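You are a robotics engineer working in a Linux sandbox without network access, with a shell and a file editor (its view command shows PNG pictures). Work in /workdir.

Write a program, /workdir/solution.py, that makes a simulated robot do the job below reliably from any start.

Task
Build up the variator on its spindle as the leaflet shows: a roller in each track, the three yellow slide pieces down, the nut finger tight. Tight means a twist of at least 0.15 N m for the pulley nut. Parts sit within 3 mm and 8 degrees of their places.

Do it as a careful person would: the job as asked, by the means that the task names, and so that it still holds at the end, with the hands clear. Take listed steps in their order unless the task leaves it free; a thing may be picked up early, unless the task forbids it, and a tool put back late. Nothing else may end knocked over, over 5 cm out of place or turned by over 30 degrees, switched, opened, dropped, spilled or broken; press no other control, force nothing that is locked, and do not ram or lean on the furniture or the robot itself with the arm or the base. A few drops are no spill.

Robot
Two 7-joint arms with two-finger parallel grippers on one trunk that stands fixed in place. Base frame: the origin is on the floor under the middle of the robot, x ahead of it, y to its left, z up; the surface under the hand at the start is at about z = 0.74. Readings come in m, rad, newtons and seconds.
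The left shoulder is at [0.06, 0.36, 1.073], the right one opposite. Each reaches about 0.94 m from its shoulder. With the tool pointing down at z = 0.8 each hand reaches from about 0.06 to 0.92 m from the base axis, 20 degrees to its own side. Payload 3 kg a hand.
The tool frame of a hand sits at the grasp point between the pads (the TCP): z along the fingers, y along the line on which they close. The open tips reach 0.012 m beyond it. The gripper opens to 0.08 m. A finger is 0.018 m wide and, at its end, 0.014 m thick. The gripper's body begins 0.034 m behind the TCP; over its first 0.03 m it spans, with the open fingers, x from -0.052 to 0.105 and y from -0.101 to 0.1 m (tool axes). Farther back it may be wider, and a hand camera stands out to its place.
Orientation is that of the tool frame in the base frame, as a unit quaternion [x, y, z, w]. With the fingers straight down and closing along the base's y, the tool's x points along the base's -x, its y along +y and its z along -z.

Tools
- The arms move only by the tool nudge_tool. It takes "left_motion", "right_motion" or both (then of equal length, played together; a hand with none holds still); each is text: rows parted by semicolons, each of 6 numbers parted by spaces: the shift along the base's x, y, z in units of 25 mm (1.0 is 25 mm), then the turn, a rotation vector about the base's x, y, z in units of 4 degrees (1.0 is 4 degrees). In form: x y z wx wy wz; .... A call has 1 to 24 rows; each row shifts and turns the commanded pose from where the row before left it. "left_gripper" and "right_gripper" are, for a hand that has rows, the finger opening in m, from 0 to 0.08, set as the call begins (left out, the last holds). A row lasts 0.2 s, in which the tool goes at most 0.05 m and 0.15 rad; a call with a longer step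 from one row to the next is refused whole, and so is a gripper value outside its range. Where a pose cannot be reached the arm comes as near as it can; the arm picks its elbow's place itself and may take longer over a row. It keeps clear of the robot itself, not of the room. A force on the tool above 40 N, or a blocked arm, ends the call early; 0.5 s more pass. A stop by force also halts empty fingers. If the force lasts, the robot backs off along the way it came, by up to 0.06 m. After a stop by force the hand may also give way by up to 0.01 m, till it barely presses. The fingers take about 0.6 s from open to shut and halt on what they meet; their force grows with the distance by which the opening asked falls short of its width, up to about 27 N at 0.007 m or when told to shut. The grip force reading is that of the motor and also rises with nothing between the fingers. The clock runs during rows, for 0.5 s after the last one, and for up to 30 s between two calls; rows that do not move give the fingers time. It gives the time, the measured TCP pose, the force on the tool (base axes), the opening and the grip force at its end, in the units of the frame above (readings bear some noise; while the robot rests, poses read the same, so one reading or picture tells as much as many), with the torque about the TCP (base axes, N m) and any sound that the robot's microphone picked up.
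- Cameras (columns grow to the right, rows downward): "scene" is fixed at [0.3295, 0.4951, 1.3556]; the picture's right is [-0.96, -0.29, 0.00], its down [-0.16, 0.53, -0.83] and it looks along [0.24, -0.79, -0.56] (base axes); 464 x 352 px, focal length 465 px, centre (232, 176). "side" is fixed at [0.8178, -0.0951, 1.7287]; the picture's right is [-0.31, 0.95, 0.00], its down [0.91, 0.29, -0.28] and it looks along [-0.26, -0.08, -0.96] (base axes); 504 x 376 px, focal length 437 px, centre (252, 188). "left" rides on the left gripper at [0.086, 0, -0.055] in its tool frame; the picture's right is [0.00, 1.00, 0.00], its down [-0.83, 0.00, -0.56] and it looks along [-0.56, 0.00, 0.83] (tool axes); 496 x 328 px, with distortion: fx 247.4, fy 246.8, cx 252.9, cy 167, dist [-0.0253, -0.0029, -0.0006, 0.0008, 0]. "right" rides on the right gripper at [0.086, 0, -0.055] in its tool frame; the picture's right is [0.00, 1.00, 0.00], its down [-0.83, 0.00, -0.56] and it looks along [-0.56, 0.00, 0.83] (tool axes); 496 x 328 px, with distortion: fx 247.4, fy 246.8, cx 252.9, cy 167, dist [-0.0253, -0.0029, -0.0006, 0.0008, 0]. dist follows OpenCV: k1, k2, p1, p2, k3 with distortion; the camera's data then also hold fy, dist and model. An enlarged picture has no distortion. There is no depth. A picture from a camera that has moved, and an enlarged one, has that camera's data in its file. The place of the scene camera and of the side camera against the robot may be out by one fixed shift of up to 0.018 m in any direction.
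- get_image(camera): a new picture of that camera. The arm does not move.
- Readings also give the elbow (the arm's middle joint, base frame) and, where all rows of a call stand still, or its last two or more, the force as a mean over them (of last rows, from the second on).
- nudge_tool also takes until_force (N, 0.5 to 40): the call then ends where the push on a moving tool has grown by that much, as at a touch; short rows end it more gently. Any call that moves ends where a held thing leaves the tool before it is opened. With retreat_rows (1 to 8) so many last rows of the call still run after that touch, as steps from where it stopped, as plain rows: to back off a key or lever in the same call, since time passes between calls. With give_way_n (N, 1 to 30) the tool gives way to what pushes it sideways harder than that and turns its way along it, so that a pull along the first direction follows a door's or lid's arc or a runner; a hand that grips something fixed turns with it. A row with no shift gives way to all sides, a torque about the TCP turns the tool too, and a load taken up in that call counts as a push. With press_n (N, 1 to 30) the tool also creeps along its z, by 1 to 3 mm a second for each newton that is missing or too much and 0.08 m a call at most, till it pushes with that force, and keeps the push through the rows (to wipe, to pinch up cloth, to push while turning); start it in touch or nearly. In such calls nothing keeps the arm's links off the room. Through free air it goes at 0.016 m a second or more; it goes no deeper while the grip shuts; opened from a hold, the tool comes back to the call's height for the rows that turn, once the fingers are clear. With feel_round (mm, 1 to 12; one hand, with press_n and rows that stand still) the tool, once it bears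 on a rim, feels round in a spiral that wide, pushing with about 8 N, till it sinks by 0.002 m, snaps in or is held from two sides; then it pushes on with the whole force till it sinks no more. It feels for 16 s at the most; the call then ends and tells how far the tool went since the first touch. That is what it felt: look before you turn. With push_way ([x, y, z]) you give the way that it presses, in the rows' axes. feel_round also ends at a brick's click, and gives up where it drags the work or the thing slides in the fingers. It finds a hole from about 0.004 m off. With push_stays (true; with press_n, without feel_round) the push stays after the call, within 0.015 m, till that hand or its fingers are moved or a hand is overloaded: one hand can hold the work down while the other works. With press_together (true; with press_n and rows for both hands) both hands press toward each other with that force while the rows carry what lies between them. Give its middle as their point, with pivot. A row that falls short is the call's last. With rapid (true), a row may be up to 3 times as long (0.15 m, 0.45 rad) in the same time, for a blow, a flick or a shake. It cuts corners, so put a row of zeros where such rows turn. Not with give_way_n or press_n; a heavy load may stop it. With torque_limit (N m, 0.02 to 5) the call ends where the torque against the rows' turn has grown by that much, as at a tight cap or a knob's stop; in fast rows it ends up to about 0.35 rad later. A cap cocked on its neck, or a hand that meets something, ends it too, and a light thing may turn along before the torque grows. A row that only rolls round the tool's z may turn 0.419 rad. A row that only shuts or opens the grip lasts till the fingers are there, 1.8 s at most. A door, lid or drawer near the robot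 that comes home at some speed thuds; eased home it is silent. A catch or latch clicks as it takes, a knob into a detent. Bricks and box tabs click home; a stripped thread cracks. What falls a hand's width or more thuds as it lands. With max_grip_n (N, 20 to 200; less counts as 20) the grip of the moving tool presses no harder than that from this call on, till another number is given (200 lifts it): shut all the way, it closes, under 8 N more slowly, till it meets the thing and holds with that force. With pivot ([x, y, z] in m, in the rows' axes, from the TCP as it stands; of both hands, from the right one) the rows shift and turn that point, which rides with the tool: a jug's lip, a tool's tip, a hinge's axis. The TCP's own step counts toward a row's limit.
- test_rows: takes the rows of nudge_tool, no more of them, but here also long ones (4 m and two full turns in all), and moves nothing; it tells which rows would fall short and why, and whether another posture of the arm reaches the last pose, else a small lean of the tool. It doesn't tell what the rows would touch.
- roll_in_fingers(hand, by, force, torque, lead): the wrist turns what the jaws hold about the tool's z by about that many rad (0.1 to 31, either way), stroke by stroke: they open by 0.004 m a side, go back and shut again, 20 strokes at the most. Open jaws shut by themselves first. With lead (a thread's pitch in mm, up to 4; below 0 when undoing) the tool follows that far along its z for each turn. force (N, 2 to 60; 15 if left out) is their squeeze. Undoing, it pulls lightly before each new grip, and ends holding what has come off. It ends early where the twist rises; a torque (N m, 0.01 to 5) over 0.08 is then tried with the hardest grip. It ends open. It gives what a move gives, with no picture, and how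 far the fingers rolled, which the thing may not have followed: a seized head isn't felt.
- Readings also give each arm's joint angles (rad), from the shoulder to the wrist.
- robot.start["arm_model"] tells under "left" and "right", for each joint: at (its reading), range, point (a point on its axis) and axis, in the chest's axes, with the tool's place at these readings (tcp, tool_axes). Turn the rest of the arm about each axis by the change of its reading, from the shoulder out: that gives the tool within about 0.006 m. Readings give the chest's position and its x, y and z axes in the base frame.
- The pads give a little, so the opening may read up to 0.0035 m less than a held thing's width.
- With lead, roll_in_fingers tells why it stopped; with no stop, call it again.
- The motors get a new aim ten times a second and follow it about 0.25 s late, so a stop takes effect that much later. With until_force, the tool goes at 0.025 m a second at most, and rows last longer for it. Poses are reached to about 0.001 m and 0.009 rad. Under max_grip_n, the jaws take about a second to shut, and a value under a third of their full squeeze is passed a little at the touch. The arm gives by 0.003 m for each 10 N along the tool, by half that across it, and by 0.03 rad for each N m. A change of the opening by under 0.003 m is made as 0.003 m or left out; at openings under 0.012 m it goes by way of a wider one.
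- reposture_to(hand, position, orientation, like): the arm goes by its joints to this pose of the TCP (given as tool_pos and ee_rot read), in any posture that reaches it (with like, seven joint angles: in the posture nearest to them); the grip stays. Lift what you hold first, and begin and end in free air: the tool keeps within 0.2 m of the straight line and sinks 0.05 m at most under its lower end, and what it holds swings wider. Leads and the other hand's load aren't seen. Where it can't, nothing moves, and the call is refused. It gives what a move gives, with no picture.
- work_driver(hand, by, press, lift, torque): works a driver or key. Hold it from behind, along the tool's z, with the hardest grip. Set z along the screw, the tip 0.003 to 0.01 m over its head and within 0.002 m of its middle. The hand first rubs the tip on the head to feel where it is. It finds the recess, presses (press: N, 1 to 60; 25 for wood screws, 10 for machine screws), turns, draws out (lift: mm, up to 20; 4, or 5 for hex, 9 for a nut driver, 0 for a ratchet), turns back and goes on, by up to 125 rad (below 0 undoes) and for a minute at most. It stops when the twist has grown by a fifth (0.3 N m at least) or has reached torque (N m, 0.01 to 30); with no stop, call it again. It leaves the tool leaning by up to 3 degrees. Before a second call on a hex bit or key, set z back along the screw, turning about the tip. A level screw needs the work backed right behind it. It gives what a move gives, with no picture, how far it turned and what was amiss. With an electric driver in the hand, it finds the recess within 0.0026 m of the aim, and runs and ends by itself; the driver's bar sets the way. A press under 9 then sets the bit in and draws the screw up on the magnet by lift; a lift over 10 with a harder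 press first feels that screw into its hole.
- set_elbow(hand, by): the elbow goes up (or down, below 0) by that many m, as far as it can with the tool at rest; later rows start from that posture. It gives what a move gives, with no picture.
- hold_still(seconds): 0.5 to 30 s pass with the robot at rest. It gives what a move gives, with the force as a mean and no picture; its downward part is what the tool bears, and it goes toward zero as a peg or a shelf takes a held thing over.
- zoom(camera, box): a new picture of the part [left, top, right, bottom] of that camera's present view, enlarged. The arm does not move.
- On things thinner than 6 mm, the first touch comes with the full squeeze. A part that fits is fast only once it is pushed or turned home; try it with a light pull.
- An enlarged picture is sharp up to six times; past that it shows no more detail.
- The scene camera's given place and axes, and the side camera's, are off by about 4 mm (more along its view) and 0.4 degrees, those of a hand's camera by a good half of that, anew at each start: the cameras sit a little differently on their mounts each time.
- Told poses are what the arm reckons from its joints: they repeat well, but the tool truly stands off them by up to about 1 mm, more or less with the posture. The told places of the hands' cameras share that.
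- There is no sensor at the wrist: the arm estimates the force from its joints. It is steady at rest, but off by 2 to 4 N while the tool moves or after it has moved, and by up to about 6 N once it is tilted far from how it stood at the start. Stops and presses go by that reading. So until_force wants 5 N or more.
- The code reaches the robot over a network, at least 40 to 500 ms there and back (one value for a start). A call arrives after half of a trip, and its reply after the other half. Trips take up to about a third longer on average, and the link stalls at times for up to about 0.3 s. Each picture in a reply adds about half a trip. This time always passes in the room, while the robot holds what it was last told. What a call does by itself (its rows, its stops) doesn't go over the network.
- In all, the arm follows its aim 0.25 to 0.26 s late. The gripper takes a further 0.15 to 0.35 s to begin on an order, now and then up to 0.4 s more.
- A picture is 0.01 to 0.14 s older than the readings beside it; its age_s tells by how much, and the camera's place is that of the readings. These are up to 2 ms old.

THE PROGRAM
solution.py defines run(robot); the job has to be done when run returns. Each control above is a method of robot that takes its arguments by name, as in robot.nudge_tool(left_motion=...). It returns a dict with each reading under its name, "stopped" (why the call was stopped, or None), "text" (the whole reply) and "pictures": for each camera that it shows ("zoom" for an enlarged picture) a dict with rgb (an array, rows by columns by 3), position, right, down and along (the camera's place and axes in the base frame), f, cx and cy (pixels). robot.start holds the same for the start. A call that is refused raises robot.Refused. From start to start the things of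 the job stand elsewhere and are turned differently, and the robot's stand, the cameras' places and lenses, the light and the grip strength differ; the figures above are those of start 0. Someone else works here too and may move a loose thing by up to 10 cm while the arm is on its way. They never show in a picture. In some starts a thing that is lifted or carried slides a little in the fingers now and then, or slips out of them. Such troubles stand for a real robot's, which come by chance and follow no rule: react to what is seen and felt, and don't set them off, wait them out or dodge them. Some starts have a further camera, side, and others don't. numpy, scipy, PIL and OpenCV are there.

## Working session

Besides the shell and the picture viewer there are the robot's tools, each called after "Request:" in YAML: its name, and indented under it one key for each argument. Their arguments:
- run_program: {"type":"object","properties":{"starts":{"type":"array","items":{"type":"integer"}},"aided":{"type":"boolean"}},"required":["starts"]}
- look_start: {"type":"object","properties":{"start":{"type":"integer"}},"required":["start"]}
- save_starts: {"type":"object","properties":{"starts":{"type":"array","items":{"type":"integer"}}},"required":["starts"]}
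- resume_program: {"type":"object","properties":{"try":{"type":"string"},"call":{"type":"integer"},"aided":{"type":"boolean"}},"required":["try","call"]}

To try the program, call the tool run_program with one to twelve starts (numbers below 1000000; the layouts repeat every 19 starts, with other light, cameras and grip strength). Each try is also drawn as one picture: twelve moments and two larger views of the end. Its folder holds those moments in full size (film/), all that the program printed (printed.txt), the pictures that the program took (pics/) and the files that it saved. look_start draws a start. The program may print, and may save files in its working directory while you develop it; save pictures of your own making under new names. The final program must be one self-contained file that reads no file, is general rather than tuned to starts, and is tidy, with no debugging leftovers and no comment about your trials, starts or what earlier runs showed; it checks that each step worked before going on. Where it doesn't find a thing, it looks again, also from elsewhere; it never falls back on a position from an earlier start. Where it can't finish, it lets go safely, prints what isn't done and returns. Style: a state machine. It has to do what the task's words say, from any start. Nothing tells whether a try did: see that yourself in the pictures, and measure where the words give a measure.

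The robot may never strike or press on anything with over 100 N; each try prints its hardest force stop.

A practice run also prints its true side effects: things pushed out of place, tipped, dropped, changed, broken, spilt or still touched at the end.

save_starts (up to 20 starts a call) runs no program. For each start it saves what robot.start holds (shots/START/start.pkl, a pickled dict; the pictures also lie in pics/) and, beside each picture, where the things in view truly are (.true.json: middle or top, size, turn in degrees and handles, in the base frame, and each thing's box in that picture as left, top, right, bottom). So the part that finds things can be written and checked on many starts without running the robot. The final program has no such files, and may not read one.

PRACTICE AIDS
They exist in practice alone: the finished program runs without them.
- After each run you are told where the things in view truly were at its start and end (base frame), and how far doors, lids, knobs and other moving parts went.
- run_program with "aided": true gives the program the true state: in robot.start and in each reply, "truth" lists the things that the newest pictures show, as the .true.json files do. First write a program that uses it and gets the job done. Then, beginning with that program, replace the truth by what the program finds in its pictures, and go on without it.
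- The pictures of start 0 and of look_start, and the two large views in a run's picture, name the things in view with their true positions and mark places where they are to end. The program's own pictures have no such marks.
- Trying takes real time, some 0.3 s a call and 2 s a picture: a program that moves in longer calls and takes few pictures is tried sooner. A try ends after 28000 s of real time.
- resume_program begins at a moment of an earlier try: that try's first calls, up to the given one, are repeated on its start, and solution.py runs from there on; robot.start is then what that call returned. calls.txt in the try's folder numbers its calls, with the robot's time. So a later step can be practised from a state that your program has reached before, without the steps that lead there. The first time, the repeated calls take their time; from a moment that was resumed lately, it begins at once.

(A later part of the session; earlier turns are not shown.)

```bash
cd /workdir/dev; ls; wc -l p*.py; cat p7_job.py
```

```text
build.sh
c1.py
c2.py
dbg.py
dv.py
e1.py
e10.py
e2.py
e3.py
e4.py
e5.py
e6.py
e7.py
e8.py
e9.py
ed.py
lg.sh
lib0.py
m1.py
m2.py
m3.py
m4.py
m5.py
mont.py
o1.py
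o10.py
o11.py
o12.py
o2.py
o3.py
o4.py
o5.py
o6.py
o7.py
o8.py
o9.py
off.py
old
p1_geometry.py
p2_shapes.py
p3_seeing.py
p4_arm.py
p5_bench.py
p6_planner.py
p7_job.py
t1.py
t2.py
t3.py
vis.py
  222 p1_geometry.py
  233 p2_shapes.py
  266 p3_seeing.py
  192 p4_arm.py
  242 p5_bench.py
  238 p6_planner.py
  495 p7_job.py
 1888 total


# ---------------------------------------------------------------- the job

TABLE = 0.74
OVERVIEWS = [((0.52, -0.24, 1.04), 10), ((0.45, -0.10, 1.08), 10), ((0.45, -0.38, 1.08), 10), ((0.58, -0.24, 1.10), 0)]
CALIBRATION_VIEWS = [(0.05, 0.21, 0), (-0.05, 0.21, 0), (0, 0.13, -60), (0, 0.13, 0), (0, 0.13, 60), (0, 0.13, 120),
                     (0, 0.13, 180), (0, 0.21, 150), (0, 0.21, 60)]
SURVEY_VIEWS = [((-0.08, -0.04, 0.29), 0, 15), ((0, -0.04, 0.29), 0, 0), ((0.03, 0, 0.27), 180, 15),
                ((0.05, 0.15, 0.27), 0, 10), ((0.05, -0.17, 0.27), 0, 10), ((-0.06, 0.15, 0.29), 60, 10)]
THREAD_PITCH = 1.25
TWIST = 0.3
MOST_SETBACKS = 40
MOST_GRASPS = 60


class Job:
    """The state machine: each state is a method that gives the next state, and a Setback leads to recover."""

    def __init__(self, robot):
        self.arm, self.other_arm = Arm(robot, 'right'), Arm(robot, 'left')
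        self.bench = self.planner = None
        self.grasp = self.part = self.held = self.taken = self.seat = None
        self.calibrated = self.inspected = False
        self.cleared, self.spots_taken = set(), []
        self.setbacks = self.grasps = self.looks = self.vain_surveys = 0

    def run(self):
        state = self.make_way
        while state:
            try:
                state = state()
            except Setback as setback:
                print(f'{state.__name__}: {setback}')
                self.setbacks += 1
                state = self.recover if self.setbacks < MOST_SETBACKS else self.give_up

    # ------------------------------------------------ moving and looking

    def travel(self, target):
        """Takes the hand, and what it holds, clear of everything to a pose."""
        arm, bench = self.arm, self.bench
        load = carry(self.held, self.part.kind.skin) if arm.held_gap else NOTHING
        hulls = bench.obstacles(self.part if arm.held_gap else None)
        step = difference(arm.aim, target)
        if np.linalg.norm(step[:3]) < 15 * MM and np.linalg.norm(step[3:]) < 6 * DEG:
            return arm.move(target) if step.any() else None
        routes = [self.planner.route(arm.aim, target, hulls, load)]
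        if not routes[0]:
            above = pointing_down(bench.fixture[:3, 3] + (0, 0, 0.24), 30 * DEG)
            routes = [self.planner.route(arm.aim, above, hulls, load), self.planner.route(above, target, hulls, load)]
        if not all(routes):
            raise Setback('there is no clear way for the hand')
        for first, second, angles in routes:
            if first[2, 3] > arm.aim[2, 3] + 1 * MM:
                arm.move(first)
            arm.swing(second, angles)
        if arm.aim[2, 3] > target[2, 3] + 1 * MM and arm.creep(target):
            raise Setback('the hand touched something on its way down')
        return None

    def picture(self, shape, T, margin, target=None):
        """An enlarged picture of a shape, which knows what may stand in front of it; target is the part that it is."""
        view = self.arm.look_at(carry(T, shape.corners), margin)
        in_hand = self.part if self.arm.held_gap else None
        view.screens += [(FIXTURE, self.bench.fixture)]
        view.screens += [(part.kind.shape, view.tool @ self.held if part is in_hand else part.pose)
                         for part in self.bench.parts if part is not target and (part.seated or part is in_hand)]
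        return view

    def observe(self, part, margin, unlike=None):
        self.travel(self.planner.viewpoint(part, unlike))
        return self.picture(part.kind.shape, part.pose, margin, part)

    def identify(self, eye, place, kinds):
        """Enlarges a patch of the survey and adds the part that it shows, if that is one not yet known."""
        bench, found = self.bench, []
        size = max(kind.shape.radius for kind in kinds)
        view = self.arm.look_at(place + ring(size, 0, 8), 18 * MM)
        view.screens += [(FIXTURE, bench.fixture)] + [(part.kind.shape, part.pose) for part in bench.parts if part.seated]
        for level in bench.levels(eye, place):
            for kind in kinds:
                point = view.on_level(view.project(place), level + np.ptp(kind.shape.corners[:, 2]) * 0.65)[0]
                fit, on_table = recognise(view, kind, point, level, bench.table, 10 * MM + size / 5)
                if fit.score > SURE:
                    found.append(Part(kind, fit.pose, on_table=on_table, score=fit.score))
        if found:
            bench.add(max(found, key=lambda part: part.score))

    def see_in_hand(self):
        """Measures how the part sits in the fingers, unless something hides it; tells whether it may be there."""
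        kind = self.part.kind
        view = self.picture(kind.shape, self.arm.tool @ self.held, 7 * MM, self.part)
        if view.share_in_sight(kind.shape, view.tool @ self.held) < 0.4:
            return True
        tilts = [0] if kind.spin is Y else [0, 8, -8, 18, -18, 30, -30]
        guesses = [view.tool @ pose(TIP / 2 * Z, tilt * DEG * Y) @ pose(-TIP / 2 * Z) @ self.held for tilt in tilts]
        fit = best_fit(view, kind.shape, guesses, 8 * MM, (4, 0.5, 4, 1, 10, 3), view.tool[:3, :3], kind.spin)
        if fit.score > SURE:
            doubt = (7 if kind is ROLLER else 2) * MM
            self.held = inverse(view.tool) @ view.drawn_toward(kind.shape, fit.pose, view.tool @ self.taken, doubt)
        return fit.score > SURE

    def see_sheave(self):
        """Measures the sheave anew, as it turns freely on the boss, and the plate while no slide piece ties it."""
        bench = self.bench
        sheave, plates = bench.seated(SHEAVE)[0], bench.seated(PLATE)
        view = self.picture(SHEAVE.shape, sheave.pose, 3 * MM, sheave)
        for turns in ([0, 3, -3], range(-57, 60, 6)):
            guesses = [sheave.pose @ pose(turn=turn * DEG * UP) for turn in turns]
            if plates:
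                centre = refine([view], SHEAVE.shape, sheave.pose, (1, 1, 0.01, 0.01, 0.01, 0.01)).pose
                fits = [refine([view], RIBS, upright(*centre[:3, 3], yaw_of(T)), TURNING) for T in guesses]
                fit = max(fits, key=lambda fit: fit.score)
            else:
                fit = best_fit(view, SHEAVE.shape, guesses, 1.5 * MM, (1, 1, 0.01, 0.01, 0.01, 3), tries=2)
            if fit.score > SURE + 0.05 and bench.off_spindle(fit.pose[:3, 3]) < 2.5 * MM:
                for part in bench.seated(ROLLER) + bench.seated(SLIDE) + plates + [sheave]:
                    part.pose = fit.pose @ inverse(sheave.pose) @ part.pose
                break
        if plates and not bench.seated(SLIDE):
            view.screens = [screen for screen in view.screens if screen[0] is not PLATE.shape] + [(RIBS, sheave.pose)]
            guesses = [bench.own_seat(plates[0]) @ pose(turn=turn * DEG * UP) for turn in (0, 2, -2, 4, -4)]
            plates[0].pose = best_fit(view, PLATE.shape, guesses, 1 * MM, (1, 1, 0.01, 0.01, 0.01, 3), tries=5).pose

    def sits_right(self, part, view):
        """Measures a part at its seat, and marks it as seated, as loose or as gone."""
        kind, bench = part.kind, self.bench
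        seat = bench.own_seat(part)
        start = upright(*seat[:3, 3], yaw_of(seat if kind.seat[0] else part.pose))
        if kind.seat[0]:
            turns = [np.zeros(3)] + [15 * DEG * axis for axis in ([X, -X] if kind is ROLLER else [X, -X, Y, -Y])]
        else:
            turns = np.outer(np.arange(0, kind.period or 1, 10) * DEG, UP)
        guesses = [raised(start, height * MM) @ pose(turn=turn)
                   for height in np.arange(0, kind.entry + 1, 4 + kind.entry / 6) for turn in turns]
        fit = best_fit(view, kind.shape, guesses, 3 * MM, (3, 3, 3, 3, 3, 5), spin=kind.spin)
        fit = max(fit, refine([view], kind.shape, start, LEVEL, spin=kind.spin), key=lambda fit: fit.score)
        if fit.score < SURE:
            bench.parts.remove(part)
            part.seated = False
            return False
        part.pose = view.drawn_toward(kind.shape, fit.pose, start, (3 if kind is SLIDE else 1) * MM)
        part.on_table = False
        miss = np.linalg.norm(part.middle - carry(start, kind.shape.middle))
        turn = wrapped(yaw_of(fit.pose) - yaw_of(seat), kind.period * DEG) if kind in (ROLLER, PLATE, SLIDE) else 0
        part.seated = miss < 2.2 * MM and max(kind.askew(fit.pose), abs(turn)) < 7 * DEG
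        if part.seated:
            part.pose = upright(*seat[:3, 3], yaw_of(fit.pose))
        return part.seated

    def let_go(self, width):
        self.arm.open_to(self.arm.gap + width)
        self.arm.move(raised(self.arm.aim, HOVER))

    # ------------------------------------------------ getting to know the bench

    def make_way(self):
        self.other_arm.move(pointing_down((0.30, 0.28, 1.06)), 30 * MM)
        return self.find_spindle

    def find_spindle(self):
        arm = self.arm
        for position, pitch in OVERVIEWS:
            overview = pointing_down(position, 0, pitch * DEG)
            arm.swing(overview, arm.chain.solve(overview[None])[0][0])
            view = arm.look()
            places = view.on_level(np.mgrid[0.1:0.91:0.08, 0.08:0.7:0.1].reshape(2, -1).T * (view.width, view.height), TABLE)
            rough = sorted((slide_over(view, FIXTURE, upright(*place), 45 * MM) for place in places), key=lambda fit: -fit.score)
            for guess in rough[:5]:
                close = arm.look_at(carry(guess.pose, FIXTURE.corners), 20 * MM)
                guesses = [guess.pose @ pose(turn=turn * DEG * UP) for turn in range(-40, 50, 10)]
                fit = best_fit(close, FIXTURE, guesses, 12 * MM, (10, 10, 3, 0.1, 0.1, 5))
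                if fit.score > 0.45:
                    around = view.project(carry(fit.pose, np.concatenate([ring(r * MM, 0) for r in range(80, 180, 10)])))
                    arm.mat_tint = np.median(view.sample(view.tint(), around[view.inside(around)][None])[0], axis=0)
                    self.bench = Bench(upright(*fit.pose[:3, 3], yaw_of(fit.pose)))
                    self.planner = Planner(arm, self.bench)
                    return self.calibrate
        print('the spindle is nowhere to be seen')
        return self.give_up

    def calibrate(self):
        arm, fixture, views = self.arm, self.bench.fixture, []
        arm.open_to(30 * MM)
        for aside, height, yaw in CALIBRATION_VIEWS:
            self.travel(pointing_down(fixture[:3, 3] + (0, aside, height), yaw * DEG))
            views.append(arm.look_at(carry(fixture, FIXTURE.corners)))
            arm.learn_mount(views[-1])
        self.travel(pointing_down(fixture[:3, 3] + SURVEY_VIEWS[0][0]))
        fingers = arm.look_at(np.concatenate([carry(place, PAD.corners) for place in arm.finger_poses(arm.tool)]))
        fingers.screens = []
        mount_error, fit = calibrate(views, [(fingers, arm.finger_poses(fingers.tool))], fixture, arm.mount_error)
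        if fit.score < SURE:
            raise Setback('the pictures of the fixture do not agree')
        arm.mount_error, self.calibrated = mount_error, True
        self.bench = Bench(fit.pose)
        self.planner = Planner(arm, self.bench)
        return self.survey

    def survey(self):
        """Finds all loose parts anew, from more and more sides while one is missing."""
        bench, sights = self.bench, []
        for offset, yaw, pitch in SURVEY_VIEWS:
            if len(sights) >= 2 and not any(bench.missing(kind) for kind in STEPS):
                break
            self.travel(pointing_down(bench.fixture[:3, 3] + offset, yaw * DEG, pitch * DEG))
            views = self.arm.look_over()
            sights.append((bench.chart(views), views[0].eye))
            if len(sights) == 1:
                bench.parts = [part for part in bench.parts if part.seated]
            if len(sights) <= 2:
                bench.outline_table([chart for chart, _ in sights])
            tried = []
            while len(tried) < 30:
                patch = next(((place, kinds) for place, kinds in bench.patches(*sights[-1]) if any(map(bench.missing, kinds))
                              and all(np.linalg.norm(place - other) > 4 * MM for other in tried)), None)
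                if not patch:
                    break
                tried.append(patch[0])
                self.identify(views[0].eye, *patch)
        bench.note_litter(sights)
        self.spots_taken = []
        self.vain_surveys = 0 if bench.loose(bench.due()) else self.vain_surveys + 1
        return self.choose

    # ------------------------------------------------ one part

    def choose(self):
        """Decides which part to take next, and how."""
        bench, planner, kind = self.bench, self.planner, self.bench.due()
        if kind is PLATE and not self.inspected:
            return self.inspect
        if kind is None:
            return self.finish
        parts = bench.loose(kind)
        if not parts and self.vain_surveys < 2:
            return self.survey
        for part in parts:
            if bench.nearly_seated(part) and part.rechecks < 2 and kind is not NUT:
                part.rechecks += 1
                self.part = part
                return self.press_home if kind.seat[0] else self.check
        self.grasp, self.looks = None, 0
        if kind is SHEAVE:
            self.grasp = self.in_the_way()
        self.grasp = self.grasp or planner.best_grasp(parts)
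        if not self.grasp:
            near = [other for other in bench.loose() for part in parts if other is not part
                    and np.linalg.norm(other.middle - part.middle) < other.kind.shape.radius + 60 * MM]
            self.grasp = planner.best_grasp(near, fetch=True)
        if not self.grasp or self.grasps >= MOST_GRASPS:
            print(f'the {kind.name} ' + ('cannot be taken' if parts else 'is nowhere to be seen'))
            return self.give_up
        self.part = self.grasp.part
        return self.approach

    def in_the_way(self):
        """A grasp for a part that the variator would shut in, and that can still be moved; or None."""
        for part in self.bench.loose():
            if part.kind is not SHEAVE and self.bench.off_spindle(part.middle) < 0.17 and part not in self.cleared:
                later = self.planner.best_grasp([part], at_its_turn=True)
                if not later or later.cost > DETOUR + EASY:
                    now = self.planner.best_grasp([part], fetch=True)
                    if now and (not later or now.cost < later.cost - 5):
                        return now
                self.cleared.add(part)
        return None

    def approach(self):
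        """Hovers over the part, measures it from there and plans the grasp anew."""
        arm, bench, part, kind = self.arm, self.bench, self.part, self.part.kind
        self.travel(self.grasp.hover)
        view = self.observe(part, 12 * MM)
        level = bench.table if part.on_table else carry(part.pose, kind.shape.corners)[:, 2].min()
        fit, on_table = recognise(view, kind, part.middle, level, bench.table, 12 * MM, [part.pose])
        if fit.score < SURE:
            bench.parts.remove(part)
            raise Setback(f'the {kind.name} is not where it was')
        moved = np.linalg.norm(carry(fit.pose, kind.shape.middle) - part.middle)
        part.pose, part.on_table = fit.pose, on_table
        if not on_table:
            part.pose = refine([view, self.observe(part, 8 * MM, view.eye)], kind.shape, fit.pose, FREE, spin=kind.spin).pose
        before = self.grasp
        self.grasp = self.planner.best_grasp([part], fetch=kind is not bench.due())
        self.looks += 1
        if not self.grasp:
            return self.choose
        elsewhere = moved > 6 * MM or np.linalg.norm(difference(before.tool, self.grasp.tool)[3:]) > 40 * DEG
        return self.approach if elsewhere and on_table and self.looks < 3 else self.take

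    def take(self):
        arm, bench, part, kind, grasp = self.arm, self.bench, self.part, self.part.kind, self.grasp
        self.grasps += 1
        part.missed.append(grasp.tool)
        self.travel(grasp.hover)
        arm.open_to(grasp.opening)
        arm.settle(grasp.hover, (0, 0, 0))
        way = unit(grasp.tool[:3, 3] - grasp.hover[:3, 3])
        low = carry(grasp.tool, both_fingers(TIP_SKIN, grasp.width))[:, 2].min() < bench.floor(part) + 1.2 * MM
        arm.creep(pose(way * (HOVER + 3 * MM * (low or kind is SHEAVE))) @ arm.aim)
        if (grasp.tool[:3, 3] - arm.tool[:3, 3]) @ way > 2 * MM:
            raise Setback(f'the hand met something above the {kind.name}')
        self.held = self.taken = inverse(arm.tool) @ grasp.pose
        if not self.see_in_hand() or np.linalg.norm(difference(self.taken, self.held)[:2] / (3 * MM, 4 * MM)) > 1:
            raise Setback(f'the {kind.name} is not between the fingers')
        arm.open_to(0)
        if not (min(grip.width for grip in kind.grips) - 3.5) * MM < arm.gap < grasp.width + 1.2 * MM:
            gap = arm.gap
            arm.open_to(grasp.opening)
            raise Setback(f'the fingers shut to {gap / MM:.1f} mm on the {kind.name}')
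        self.taken[1, 3] -= carry(self.taken, np.multiply(kind.grips[0].centre, MM))[1] * grasp.direct
        self.held, arm.held_gap, self.seat = self.taken, arm.gap, None
        part.missed.pop()
        part.rechecks = 0
        if kind is NUT and grasp.direct and bench.off_spindle(part.middle) < 3 * MM:
            return self.tighten
        return self.lift

    def lift(self):
        """Takes the part out from under the rim of the fixture, if it lies there, and up."""
        arm, bench, part, grasp = self.arm, self.bench, self.part, self.grasp
        under = 58 * MM - bench.off_spindle(carry(part.pose, part.kind.shape.corners)).min()
        if part.on_table and under > 0:
            arm.move(pose(unit((part.middle - bench.fixture[:3, 3]) * (1, 1, 0)) * under + 0.7 * MM * UP) @ arm.aim, 3 * MM)
        arm.move(pose((grasp.hover - grasp.tool)[:3, 3] / 2) @ arm.aim, 5 * MM)
        return self.fit if grasp.direct else self.set_aside

    def set_aside(self):
        """Sets the held part down where it can be taken better."""
        arm, part, kind = self.arm, self.part, self.part.kind
        self.see_in_hand()
        tool = self.planner.putting_down(part, self.held, arm.gap, self.spots_taken)
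        if tool is None:
            print(f'there is no place to set the {kind.name} down')
            return self.give_up
        self.spots_taken.append(carry(tool @ self.held, kind.shape.middle))
        self.travel(raised(tool, 30 * MM))
        arm.creep(raised(tool, -3 * MM))
        if arm.tool[2, 3] > tool[2, 3] + 5 * MM:
            raise Setback(f'the {kind.name} met something above the table')
        part.pose, part.on_table = kind.at_rest(arm.tool @ self.held, self.bench.table), True
        self.cleared.add(part)
        self.let_go(SPARE)
        print(f'set the {kind.name} aside')
        return self.choose

    def nearest_seat(self):
        """The free seat to which the hand can take the held part with the least turn, or None."""
        seats = self.bench.free_seats(self.part)
        angles, fine = self.planner.workable(seats @ inverse(self.held))
        turn = np.abs(angles[:, 6] - (self.arm.angles[6] if self.part.kind.seat[0] else 0))
        return seats[np.argmin(np.where(fine, turn, np.inf))] if fine.any() else None

    def fit(self):
        """Carries the part over its seat, measures both, and lowers it till it bears."""
        arm, bench, part, kind = self.arm, self.bench, self.part, self.part.kind
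        self.seat = self.nearest_seat()
        if self.seat is None:
            return self.set_aside
        self.travel(raised(self.seat @ inverse(self.held), (kind.entry + 22) * MM))
        for aside in (0, -0.8 * MM, 0.8 * MM):
            if not self.see_in_hand():
                raise Setback(f'the {kind.name} does not show in the fingers')
            shift = difference(self.taken, self.held)
            if np.linalg.norm(shift[:3]) > (2.5 if kind is ROLLER else 3.5) * MM or np.linalg.norm(shift[3:5]) > 6 * DEG:
                raise Setback(f'the {kind.name} sits {np.linalg.norm(shift[:3]) / MM:.1f} mm and '
                              f'{np.linalg.norm(shift[3:]) / DEG:.0f} degrees off in the fingers')
            if kind.seat[0]:
                self.see_sheave()
                seats = bench.free_seats(part)
                self.seat = seats[np.argmin(np.linalg.norm(seats[:, :3, 3] - self.seat[:3, 3], axis=1))]
            elif kind is not PLATE:
                self.seat = upright(*self.seat[:3, 3], yaw_of(arm.tool @ self.held))
            tool = self.seat @ pose(aside * X) @ inverse(self.held)
            arm.move(raised(tool, arm.aim[2, 3] - tool[2, 3]))
            over = raised(tool, (kind.entry + 3) * MM)
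            if not arm.creep(over):
                arm.settle(over, self.held[:3, 3])
                if kind is SLIDE:
                    self.turn_to_notch(tool)
                arm.creep(raised(arm.aim, tool[2, 3] - 3 * MM - arm.aim[2, 3]))
            height = arm.tool[2, 3] - tool[2, 3]
            if height < kind.drop * MM:
                part.pose = self.seat
                if kind is NUT:
                    return self.tighten
                self.let_go(4 * MM if kind is ROLLER else 8 * MM)
                return self.check
            print(f'the {kind.name} stopped {height / MM:.1f} mm above its seat')
            arm.move(raised(arm.aim, (kind.entry + 22) * MM - height), 5 * MM)
        raise Setback(f'the {kind.name} does not go down')

    def turn_to_notch(self, tool):
        """Where a rib stands off the middle of the plate's notch, turns the sheave by the slide piece on that rib."""
        arm, sheave, plate = self.arm, self.bench.seated(SHEAVE)[0], self.bench.seated(PLATE)[0]
        off = wrapped(yaw_of(plate.pose) - yaw_of(sheave.pose), PLATE.period * DEG)
        if abs(off) > 1.5 * DEG and not arm.creep(raised(arm.aim, tool[2, 3] + 8.5 * MM - arm.aim[2, 3])):
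            turn = sheave.pose @ pose(turn=off * UP) @ inverse(sheave.pose)
            arm.move(turn @ arm.aim, 1.5 * MM)
            sheave.pose, self.seat = turn @ sheave.pose, turn @ self.seat

    def check(self):
        part = self.part
        self.seat = None
        view = self.observe(part, 6 * MM + part.kind.entry * MM / 4)
        if part.kind is ROLLER:
            self.see_sheave()
        if not self.sits_right(part, view):
            raise Setback(f'the {part.kind.name} does not sit right')
        print(f'fitted the {part.kind.name}')
        return self.choose

    def press_home(self):
        """Presses lightly with the fingertips on a part that has caught on its way down."""
        arm, kind = self.arm, self.part.kind
        place = (kind.grips[0].centre[0] * MM, 0, kind.shape.corners[:, 2].max() + TIP)
        tools = self.bench.own_seat(self.part) @ np.array([pointing_down(place, yaw) for yaw in (np.pi, 0)])
        tool = tools[np.argmax(self.planner.workable(tools)[1])]
        self.travel(raised(tool, HOVER))
        arm.open_to(4 * MM)
        arm.creep(raised(tool, -2 * MM))
        arm.move(raised(arm.aim, HOVER))
        return self.check

    def tighten(self):
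        """Screws the nut down stroke by stroke, till two tries in a row end at the twist asked for."""
        arm, nut, firm = self.arm, self.part, 0
        arm.held_gap, self.seat = None, None
        for _ in range(8):
            stop = arm.call('roll_in_fingers', hand='right', by=25, force=15, torque=TWIST, lead=THREAD_PITCH)
            if not self.sits_right(nut, self.picture(NUT.shape, nut.pose, 10 * MM, nut)) and nut not in self.bench.parts:
                break
            firm = firm + 1 if stop and 'torque asked for' in stop else 0
            if firm == 2 and nut.seated:
                arm.move(raised(arm.aim, HOVER))
                print('tightened the nut')
                return self.choose
            if firm == 2:
                arm.call('roll_in_fingers', hand='right', by=-4, force=30, lead=-THREAD_PITCH)
                firm = 0
        nut.seated = False
        arm.open_to(NUT.grips[0].width * MM + SPARE)
        raise Setback('the nut does not screw down')

    def inspect(self):
        """Looks at the rollers once more before the plate covers them."""
        self.see_sheave()
        for part in self.bench.seated(ROLLER):
            if not self.sits_right(part, self.observe(part, 6 * MM)):
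                raise Setback('a roller no longer sits right')
        self.inspected = True
        return self.choose

    # ------------------------------------------------ setbacks and the end

    def recover(self):
        arm = self.arm
        if not self.calibrated:
            return self.find_spindle
        if arm.aim[2, 3] < self.bench.table + 0.15:
            arm.play(arm.line(backed(arm.aim, 30 * MM), 5 * MM))
        if arm.held_gap:
            return self.set_aside
        if self.seat is not None:
            self.part.pose, self.seat = self.seat, None
            if self.sits_right(self.part, self.observe(self.part, 20 * MM)):
                return self.choose
        on_variator = self.part in self.bench.loose() and self.bench.off_spindle(self.part.middle) < 55 * MM
        return self.choose if on_variator and len(self.part.missed) < 2 else self.survey

    def give_up(self):
        arm = self.arm
        try:
            if arm.held_gap:
                arm.creep(raised(arm.aim, self.bench.table - arm.aim[2, 3]))
                self.let_go(SPARE)
        except Setback as setback:
            print(f'give_up: {setback}')
        return self.finish

    def finish(self):
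        bench = self.bench
        try:
            if bench:
                self.travel(pointing_down(bench.fixture[:3, 3] + (-0.02, 0, 0.2)))
                self.picture(SHEAVE.shape, bench.seats(SHEAVE)[0], 20 * MM)
        except Setback as setback:
            print(f'finish: {setback}')
        undone = [kind.name for kind in STEPS if not bench or len(bench.seated(kind)) < kind.count]
        print('not fitted: ' + ', '.join(undone) if undone else 'the variator is built up and the nut is tight')


def run(robot):
    Job(robot).run()
```

```bash
cd /workdir/dev; cat p4_arm.py p5_bench.py
```

```text
# ---------------------------------------------------------------- the arm

WIDE_OPEN = 0.08
TOUCH = 8.0


class Setback(Exception):
    """A step did not go as it should; the text says what was seen or felt."""


class Chain:
    """The joints of one arm. Its postures keep the elbow over the line from the shoulder to the wrist."""

    def __init__(self, start, side):
        model = start['arm_model'][side]
        chest = frame(start['chest position'], start['chest axes'])
        self.axes = unit(model['axis']) @ chest[:3, :3].T
        self.points = carry(chest, model['point'])
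        self.tool = chest @ frame(model['tcp'], model['tool_axes'])
        self.angles = np.array(model['at'])
        self.low, self.high = (np.array(model['range']) + (0.08, -0.08)).T
        self.low[3] = 0.5
        self.shoulder = self.points[0]

    def forward(self, angles):
        """The tool poses for a stack of postures, and how each joint moves the tool there."""
        T = pose(np.zeros((len(angles), 3)))
        axes, points = [], []
        for axis, point, turn in zip(self.axes, self.points, (angles - self.angles).T):
            axes.append(T[:, :3, :3] @ axis)
            points.append(carry(T, point[None])[:, 0])
            T = T @ pose(point, np.outer(turn, axis)) @ pose(-point)
        T = T @ self.tool
        return T, np.concatenate([np.cross(axes, T[:, :3, 3] - points), axes], axis=2).transpose(1, 2, 0)

    def solve(self, tools):
        """The postures for a stack of tool poses, and which of them the arm can take."""
        offset = tools[:, :3, 3] - 0.2 * tools[:, :3, 2] - self.shoulder
        bearing = np.arctan2(offset[:, 1], offset[:, 0])
        angles = np.tile([0, 0.4, 0, 2.0, 0, 0.8, 0], (len(tools), 1))
        angles[:, 0], angles[:, 2] = np.maximum(bearing, 0), np.minimum(bearing, 0)
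        angles[:, 6] = bearing - yaw_of(tools @ DOWN)
        for _ in range(20):
            reached, jacobian = self.forward(angles)
            jacobian[:, :, 2] = 0
            miss = difference(reached, tools)
            across = np.swapaxes(jacobian, 1, 2)
            step = (across @ np.linalg.solve(jacobian @ across + 1e-5 * np.eye(6), miss[..., None]))[..., 0]
            angles += step / np.maximum(1, np.abs(step).max(1, keepdims=True) / 0.3)
        middle = (self.low[6] + self.high[6]) / 2
        angles[:, 6] = wrapped(angles[:, 6] - middle) + middle
        within = np.all((angles > self.low) & (angles < self.high), axis=1) & (np.abs(angles[:, 4]) < 1.4)
        return angles, within & (np.abs(miss).max(1) < 0.3 * MM)


class Arm:
    """One arm with its gripper and its camera."""

    def __init__(self, robot, side):
        self.robot, self.side = robot, side
        self.reading = robot.start
        self.aim = self.tool
        self.held_gap = None
        self.chain = Chain(robot.start, side)
        self.mount_error, self.mat_tint = np.eye(4), None
        self.lens = View(robot.start['pictures'][side], self.mount_error)
        self.mount = inverse(self.tool) @ self.lens.told
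        self.mount_samples = 1

    @property
    def tool(self):
        turn = Rotation.from_quat(self.reading[self.side + '_ee_rot']).as_rotvec()
        return pose(self.reading[self.side + '_tool_pos'], turn)

    @property
    def gap(self):
        return self.reading[self.side + '_finger_gap']

    @property
    def angles(self):
        return np.array(self.reading[self.side + '_joint angles'])

    def call(self, control, aim=None, **arguments):
        """Gives an order that leaves the tool at aim, if it runs to its end; tells why it stopped, or None."""
        try:
            self.reading = getattr(self.robot, control)(**arguments)
        except self.robot.Refused as refusal:
            raise Setback(f'{control} was refused: {refusal}') from refusal
        stop = self.reading['stopped']
        short = any('out of reach' in key for key in self.reading)
        self.aim = self.tool if stop or short or aim is None else aim
        if self.held_gap and (self.gap < self.held_gap - 5 * MM or 'left the tool' in (stop or '')):
            self.held_gap = None
            raise Setback('the part left the fingers')
        return stop

    def play(self, path, opening=None, **options):
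        """Runs through a list of tool poses; tells why it stopped early, or None."""
        if opening is not None:
            options[self.side + '_gripper'] = round(float(np.clip(opening, 0, WIDE_OPEN)), 4)
        for first in range(0, len(path), 24):
            poses = np.array([self.aim] + list(path[first:first + 24]))
            steps = difference(poses[:-1], poses[1:]) / np.repeat([0.025, 4 * DEG], 3)
            options[self.side + '_motion'] = '; '.join(' '.join(f'{value:.4f}' for value in step) for step in steps)
            stop = self.call('nudge_tool', poses[-1], **options)
            if stop:
                return stop
        return None

    def line(self, target, stride):
        step = difference(self.aim, target)
        count = int(np.ceil(max(np.linalg.norm(step[:3]) / stride, np.linalg.norm(step[3:]) / 0.06, 1)))
        return [stepped(self.aim, step * (k + 1) / count) for k in range(count)]

    def expect(self, target, stop):
        miss = difference(self.tool, target)
        if stop or np.linalg.norm(miss[:3]) > 5 * MM or np.linalg.norm(miss[3:]) > 3 * DEG:
            raise Setback(stop or f'the hand ended {np.linalg.norm(miss[:3]) / MM:.0f} mm from its aim')

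    def move(self, target, stride=15 * MM):
        """Goes straight through free air."""
        self.expect(target, self.play(self.line(target, stride)))

    def swing(self, target, angles):
        """Goes by the joints through free air."""
        turn = Rotation.from_matrix(target[:3, :3]).as_quat()
        self.expect(target, self.call('reposture_to', target, hand=self.side, position=target[:3, 3].tolist(),
                                      orientation=turn.tolist(), like=angles.tolist()))

    def creep(self, target):
        """Goes slowly, up to the target or to a touch that a second try confirms; tells whether it touched."""
        for _ in range(4):
            before = self.tool[:3, 3]
            if not self.play(self.line(target, 4 * MM), until_force=TOUCH):
                return False
            if np.linalg.norm(self.tool[:3, 3] - before) < 1.5 * MM or np.linalg.norm(self.tool[:3, 3] - target[:3, 3]) < 3 * MM:
                break
        return True

    def settle(self, target, point):
        """Nudges the tool sideways till a point that rides with it reads right, against the joints' friction."""
        for _ in range(3):
            miss = (carry(target, point) - carry(self.tool, point)) * (1, 1, 0)
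            if np.linalg.norm(miss) < 0.5 * MM:
                break
            self.move(pose(0.6 * miss) @ self.aim)

    def open_to(self, opening):
        self.held_gap = None
        self.play([self.aim], opening)

    def finger_poses(self, tool):
        half = self.gap / 2
        return [tool @ upright(0, half, 0), tool @ upright(0, -half, 0, np.pi)]

    def view_from(self, picture):
        view = View(picture, self.mount_error, self.mat_tint)
        view.tool = view.told @ inverse(self.mount)
        view.screens = [(FINGER, place) for place in self.finger_poses(view.tool)]
        return view

    def look(self):
        return self.view_from(self.robot.get_image(camera=self.side)['pictures'][self.side])

    def zoom(self, box):
        reply = self.robot.zoom(camera=self.side, box=[int(round(side)) for side in box])
        return self.view_from(reply['pictures']['zoom'])

    def look_at(self, points, margin=4 * MM):
        """An enlarged picture that holds these points."""
        lens = self.lens
        lens.told = self.tool @ self.mount
        lens.correct(self.mount_error)
        pixels = lens.project(points).reshape(-1, 2)
        size = np.array([lens.width, lens.height], float)
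        extent = np.ptp(pixels, axis=0) + 2 * margin * lens.pixels_per_m(np.reshape(points, (-1, 3)).mean(0))
        half = size * np.clip(np.max(extent / size), 1 / 6, 0.9) / 2
        middle = np.clip((pixels.min(0) + pixels.max(0)) / 2, half, size - half)
        return self.zoom(np.r_[middle - half, middle + half])

    def look_over(self):
        """Six enlarged pictures that cover the view down to the fingertips."""
        width, height = self.lens.width, self.lens.height
        return [self.zoom([left * width, top * height, (left + 0.4) * width, (top + 0.4) * height])
                for top in (0, 0.31) for left in (0, 0.3, 0.6)]

    def learn_mount(self, view):
        """Averages the camera's told place on the hand over the pictures, as single readings are rounded."""
        self.mount_samples += 1
        self.mount = stepped(self.mount, difference(self.mount, inverse(self.tool) @ view.told) / self.mount_samples)


# ---------------------------------------------------------------- the bench

Board = namedtuple('Board', 'pose half_width')
BOARD_LEAN = 33 * DEG
BOARD_HEIGHT = 0.28
LITTER_HEIGHT = 10 * MM
BERTH = 3 * MM
FAR = 15 * MM


def disc(radius):
    return cv2.getStructuringElement(cv2.MORPH_ELLIPSE, (2 * radius + 1, 2 * radius + 1))


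def distance_to(mask):
    return cv2.distanceTransform(np.uint8(~mask), cv2.DIST_L2, 5) * MM


class Bench:
    """The fixture, the parts and what else stands about; its maps have cells of 1 mm, with rows along y."""
    CELLS = (660, 840)

    def __init__(self, fixture):
        self.fixture = fixture
        self.table = fixture[2, 3]
        self.corner = np.r_[fixture[:2, 3] - (0.32, 0.42), self.table]
        self.parts = []
        self.boards = []
        self.wall = -np.inf
        self.top = np.ones(self.CELLS[::-1], bool)
        self.litter = np.ones(self.CELLS[::-1])
        self.free = self.litter

    def places(self, cells):
        cells = np.asarray(cells, float)
        return self.corner + np.concatenate([cells, 0 * cells[..., :1]], axis=-1) * MM

    def read(self, chart, points):
        cells = np.clip(np.round((points[..., :2] - self.corner[:2]) / MM).astype(int), 0, np.subtract(self.CELLS, 1))
        return chart[cells[..., 1], cells[..., 0]]

    def chart(self, views):
        """The paints in these pictures, laid out on the table."""
        chart = np.full(self.CELLS[::-1], UNSEEN, np.uint8)
        for view in views:
            lens = np.array([[view.focal[0], 0, view.centre[0]], [0, view.focal[1], view.centre[1]], [0, 0, 1]])
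            to_pixels = lens @ view.T[:3, :3].T @ np.c_[MM * X, MM * Y, self.corner - view.eye]
            piece = cv2.warpPerspective(view.paints, to_pixels, self.CELLS, borderValue=UNSEEN,
                                        flags=cv2.INTER_NEAREST | cv2.WARP_INVERSE_MAP)
            chart = np.where(piece == UNSEEN, chart, piece)
        return chart

    def shadow(self, eye, points, margin=3):
        """The cells that a thing with these corners hides from the eye."""
        rays = points - eye
        cells = ((eye + rays * ((self.table - eye[2]) / rays[:, 2:]))[:, :2] - self.corner[:2]) / MM
        mask = np.zeros(self.CELLS[::-1], np.uint8)
        cv2.fillConvexPoly(mask, cv2.convexHull(np.int32(np.round(cells))), 1)
        return cv2.dilate(mask, disc(margin)) > 0

    def explained(self, eye):
        """For each paint, the cells in which the things known so far show it to the eye."""
        beyond = ~self.top
        for board in self.boards:
            face = [(height * np.tan(BOARD_LEAN), side * board.half_width, height) for height in (0, 0.15) for side in (-1, 1)]
            beyond = beyond | self.shadow(eye, carry(board.pose, face))
        cells = {GREY: beyond.copy(), GREEN: beyond.copy(), GOLD: beyond.copy()}
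        shaft = np.linalg.norm(FIXTURE.corners[:, :2], axis=1) < 10 * MM
        base = FIXTURE.corners[:, 2] < 15 * MM
        for which in (shaft, base, ~shaft & ~base):
            cells[GREY] |= self.shadow(eye, carry(self.fixture, FIXTURE.corners[which]))
        for part in self.parts:
            corners = part.kind.shape.corners
            cells[GREY] |= self.shadow(eye, carry(part.pose, corners))
            core = self.shadow(eye, carry(part.pose, corners[np.linalg.norm(corners[:, :2], axis=1) < 17 * MM]))
            if part.kind is ROLLER:
                cells[GREEN] |= core
            if part.kind in (SHEAVE, SLIDE, NUT) or part.kind is ROLLER and not part.seated:
                cells[GOLD] |= core
        return cells

    def patches(self, chart, eye):
        """The patches of paint that nothing known explains: their places and the kinds they may be, big ones first."""
        left = {paint: np.uint8((chart == paint) & ~cells) for paint, cells in self.explained(eye).items()}
        width = distance_to(cv2.morphologyEx(left[GREY] | left[GOLD], cv2.MORPH_CLOSE, disc(9)) == 0)
        while width.max() > 28 * MM:
            cell = np.unravel_index(np.argmax(width), width.shape)[::-1]
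            yield self.places(cell), (SHEAVE, PLATE)
            cv2.circle(width, tuple(map(int, cell)), 70, 0, -1)
        for paint, kinds in ((GREEN, (ROLLER,)), (GOLD, (SLIDE, NUT)), (GREY, (BOSS, WASHER))):
            mask = cv2.morphologyEx(left[paint], cv2.MORPH_OPEN, disc(2 if paint == GOLD else 1))
            _, _, sizes, middles = cv2.connectedComponentsWithStats(cv2.morphologyEx(mask, cv2.MORPH_CLOSE, disc(3)))
            for area, middle in sorted(zip(sizes[:, cv2.CC_STAT_AREA], middles), key=lambda patch: -patch[0]):
                if 50 < area < 1800:
                    yield self.places(middle), kinds

    def outline_table(self, charts):
        """Finds the top of the table, the wall beside it and the feet of the leaflets that stand on it."""
        bare = cv2.morphologyEx(np.uint8(np.any([chart == MAT for chart in charts], axis=0)), cv2.MORPH_OPEN, disc(4))
        _, labels, sizes, _ = cv2.connectedComponentsWithStats(bare)
        bare = (bare > 0) & (sizes[labels, cv2.CC_STAT_AREA] > 5000)
        rows, columns = np.nonzero(bare)
        self.wall = self.corner[1] + np.percentile(rows, 0.2) * MM
        top = np.zeros(bare.shape, np.uint8)
        cv2.fillConvexPoly(top, cv2.convexHull(np.int32(np.c_[columns, rows])), 1)
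        rows = np.unique(rows)
        ends = self.places(np.c_[bare.shape[1] - np.argmax(bare[rows, ::-1], axis=1), rows])
        seen = np.any([chart != UNSEEN for chart in charts], axis=0)
        ends = ends[(ends[:, 0] > self.fixture[0, 3] + 0.08) & self.read(seen, ends + 10 * MM * X)]
        self.boards, open_ends = [], np.ones(len(ends), bool)
        while len(self.boards) < 3 and open_ends.sum() > 50:
            board, on_it = self.straightest(ends, open_ends)
            if on_it.sum() < 50:
                break
            self.boards.append(board)
            open_ends &= ~on_it
            foot = carry(board.pose, rectangle(0, 0.3, -board.half_width, board.half_width, 0))
            cv2.fillConvexPoly(top, np.int32((foot - self.corner)[:, :2] / MM), 0)
        self.top = top > 0

    @staticmethod
    def straightest(ends, open_ends):
        """The longest straight stretch among the far ends of the mat that no mat shows behind."""
        best = (None, np.zeros(len(ends), bool))
        for yaw in np.arange(-25, 25.1, 0.5) * DEG:
            depth = ends[:, 0] * np.cos(yaw) + ends[:, 1] * np.sin(yaw)
            bins = np.round(depth[open_ends] / (2 * MM))
            values, counts = np.unique(bins, return_counts=True)
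            foot = np.mean(depth[open_ends][np.abs(bins - values[np.argmax(counts)]) <= 1])
            near = open_ends & (np.abs(depth - foot) < 2 * MM)
            stretch = np.cumsum(depth > foot + 6 * MM)
            near &= stretch == np.argmax(np.bincount(stretch, near))
            if near.sum() > best[1].sum():
                first, last = ends[near][[0, -1]]
                best = Board(upright(*(first + last) / 2, yaw), np.linalg.norm(last - first) / 2), near
        return best

    def note_litter(self, sights):
        """Maps the low things that are no parts, and how far each cell is from them and from the table's edge."""
        charts = [chart for chart, _ in sights]
        bare = np.any([chart == MAT for chart in charts], axis=0)
        other = np.any([(chart == WOOD) | (chart != UNSEEN) & ~self.explained(eye)[GREY] for chart, eye in sights], axis=0)
        litter = cv2.morphologyEx(np.uint8(other & ~bare & self.top), cv2.MORPH_OPEN, disc(2)) > 0
        seen = np.any([chart != UNSEEN for chart in charts], axis=0)
        self.litter = distance_to(litter)
        self.free = distance_to(litter | ~self.top | ~seen)

    def seated(self, kind):
        return [part for part in self.parts if part.seated and part.kind is kind]

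    def loose(self, kind=None):
        return [part for part in self.parts if not part.seated and kind in (None, part.kind)]

    def missing(self, kind):
        return sum(part.kind is kind and (part.seated or part.score > BEYOND_DOUBT) for part in self.parts) < kind.count

    def add(self, part):
        """Notes a part; of two in one place, or of one too many, the less sure one is dropped."""
        twins = [other for other in self.parts if (other.kind is part.kind or not other.seated)
                 and np.linalg.norm(other.middle - part.middle) < 12 * MM]
        if any(twin.seated or twin.score >= part.score for twin in twins):
            return
        self.parts = [other for other in self.parts if other not in twins] + [part]
        if len(self.loose(part.kind) + self.seated(part.kind)) > part.kind.count:
            self.parts.remove(min(self.loose(part.kind), key=lambda other: other.score))

    def due(self):
        """The kind of part that the leaflet asks for next, or None."""
        return next((kind for kind in STEPS if len(self.seated(kind)) < kind.count), None)

    def off_spindle(self, point):
        return np.linalg.norm(point[..., :2] - self.fixture[:2, 3], axis=-1)

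    def levels(self, eye, place):
        """The heights on which a thing may lie that the eye sees in front of this place on the table."""
        deck = self.table + (64.5 if self.seated(PLATE) else 47 if self.seated(SHEAVE) else 25) * MM
        over_deck = eye + (place - eye) * (deck + 8 * MM - eye[2]) / (place[2] - eye[2])
        return [self.table] + [deck] * bool(self.off_spindle(over_deck) < 60 * MM)

    def floor(self, part):
        """The height down to which the fingertips can go beside a part."""
        on_the_plate = self.seated(PLATE) and not part.on_table and self.off_spindle(part.middle) < 55 * MM
        return self.table + (PLATE.seat[1] + 3) * MM * bool(on_the_plate)

    def seats(self, kind):
        """The poses in which a part of this kind would sit right; the leaflet has one guide rib toward the robot."""
        sheave = self.seated(SHEAVE)
        centre = sheave[0].pose if sheave and kind.seat[0] else self.fixture
        first = (yaw_of(sheave[0].pose) if sheave else np.pi) + (30 * DEG if kind is ROLLER else 0)
        count = {ROLLER: 6, SHEAVE: 3, PLATE: 3, SLIDE: 3}.get(kind, 12)
        return np.array([upright(*centre[:2, 3], self.fixture[2, 3] + kind.seat[1] * MM, first + 2 * np.pi * k / count)
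                         @ pose(kind.seat[0] * MM * X) for k in range(count)])

    def free_seats(self, part):
        others = [other for other in self.parts if other.kind is part.kind and other is not part]
        seats = self.seats(part.kind)
        return seats[[all(np.linalg.norm(seat[:2, 3] - other.pose[:2, 3]) > 12 * MM for other in others) for seat in seats]]

    def own_seat(self, part):
        """The seat that is nearest to a part."""
        seats = self.seats(part.kind)
        return seats[np.argmin(np.linalg.norm(seats[:, :3, 3] - part.pose[:3, 3], axis=1))]

    def nearly_seated(self, part):
        miss = part.middle - carry(self.own_seat(part), part.kind.shape.middle)
        return np.linalg.norm(miss[:2]) < 6 * MM and abs(miss[2]) < 14 * MM and part.kind.askew(part.pose) < 25 * DEG

    def hulls(self, parts):
        return [(FIXTURE_HULL, self.fixture)] + [(part.kind.hull, part.pose) for part in parts]

    def obstacles(self, without=None):
        return self.hulls([part for part in self.parts if part is not without])

    def obstacles_at_its_turn(self, part):
        """What will stand about when this part is due, with the variator as high as it gets."""
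        later = STEPS[STEPS.index(part.kind):]
        others = [other for other in self.loose() if other is not part and other.kind in later]
        return self.hulls(others) + [(VARIATOR_HULL, self.fixture)] * (later[0] not in (BOSS, SHEAVE))

    def clearance(self, points, hulls, far=FAR):
        """For each set of points in a stack: its least distance from the hulls, the leaflets and the wall, up to far."""
        points = np.float32(points)
        x, y, z = np.ascontiguousarray(np.moveaxis(points, -1, 0))
        least = np.minimum(y - np.float32(self.wall + BERTH), far)
        for board in self.boards:
            depth, side, height = np.moveaxis(carry(np.float32(inverse(board.pose)), points), -1, 0)
            ahead = height * np.float32(np.sin(BOARD_LEAN)) - depth * np.float32(np.cos(BOARD_LEAN)) - BERTH
            outside = [ahead, np.abs(side) - np.float32(board.half_width), height - BOARD_HEIGHT]
            least = np.minimum(least, np.linalg.norm(np.maximum(outside, 0), axis=0))
        for hull, place in hulls:
            corners = np.float32(carry(place, hull.corners))
            low, high = corners.min(0) - far, corners.max(0) + far
            near = (z < high[2]) & (x > low[0]) & (x < high[0]) & (y > low[1]) & (y < high[1])
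            if near.any():
                least[near] = np.minimum(least[near], hull.distance(carry(np.float32(inverse(place)), points[near])))
        return least.min(axis=-1)

    def litter_clearance(self, points):
        above = np.maximum(points[..., 2] - self.table - LITTER_HEIGHT, 0)
        return np.hypot(self.read(self.litter, points), above).min(axis=-1)
```

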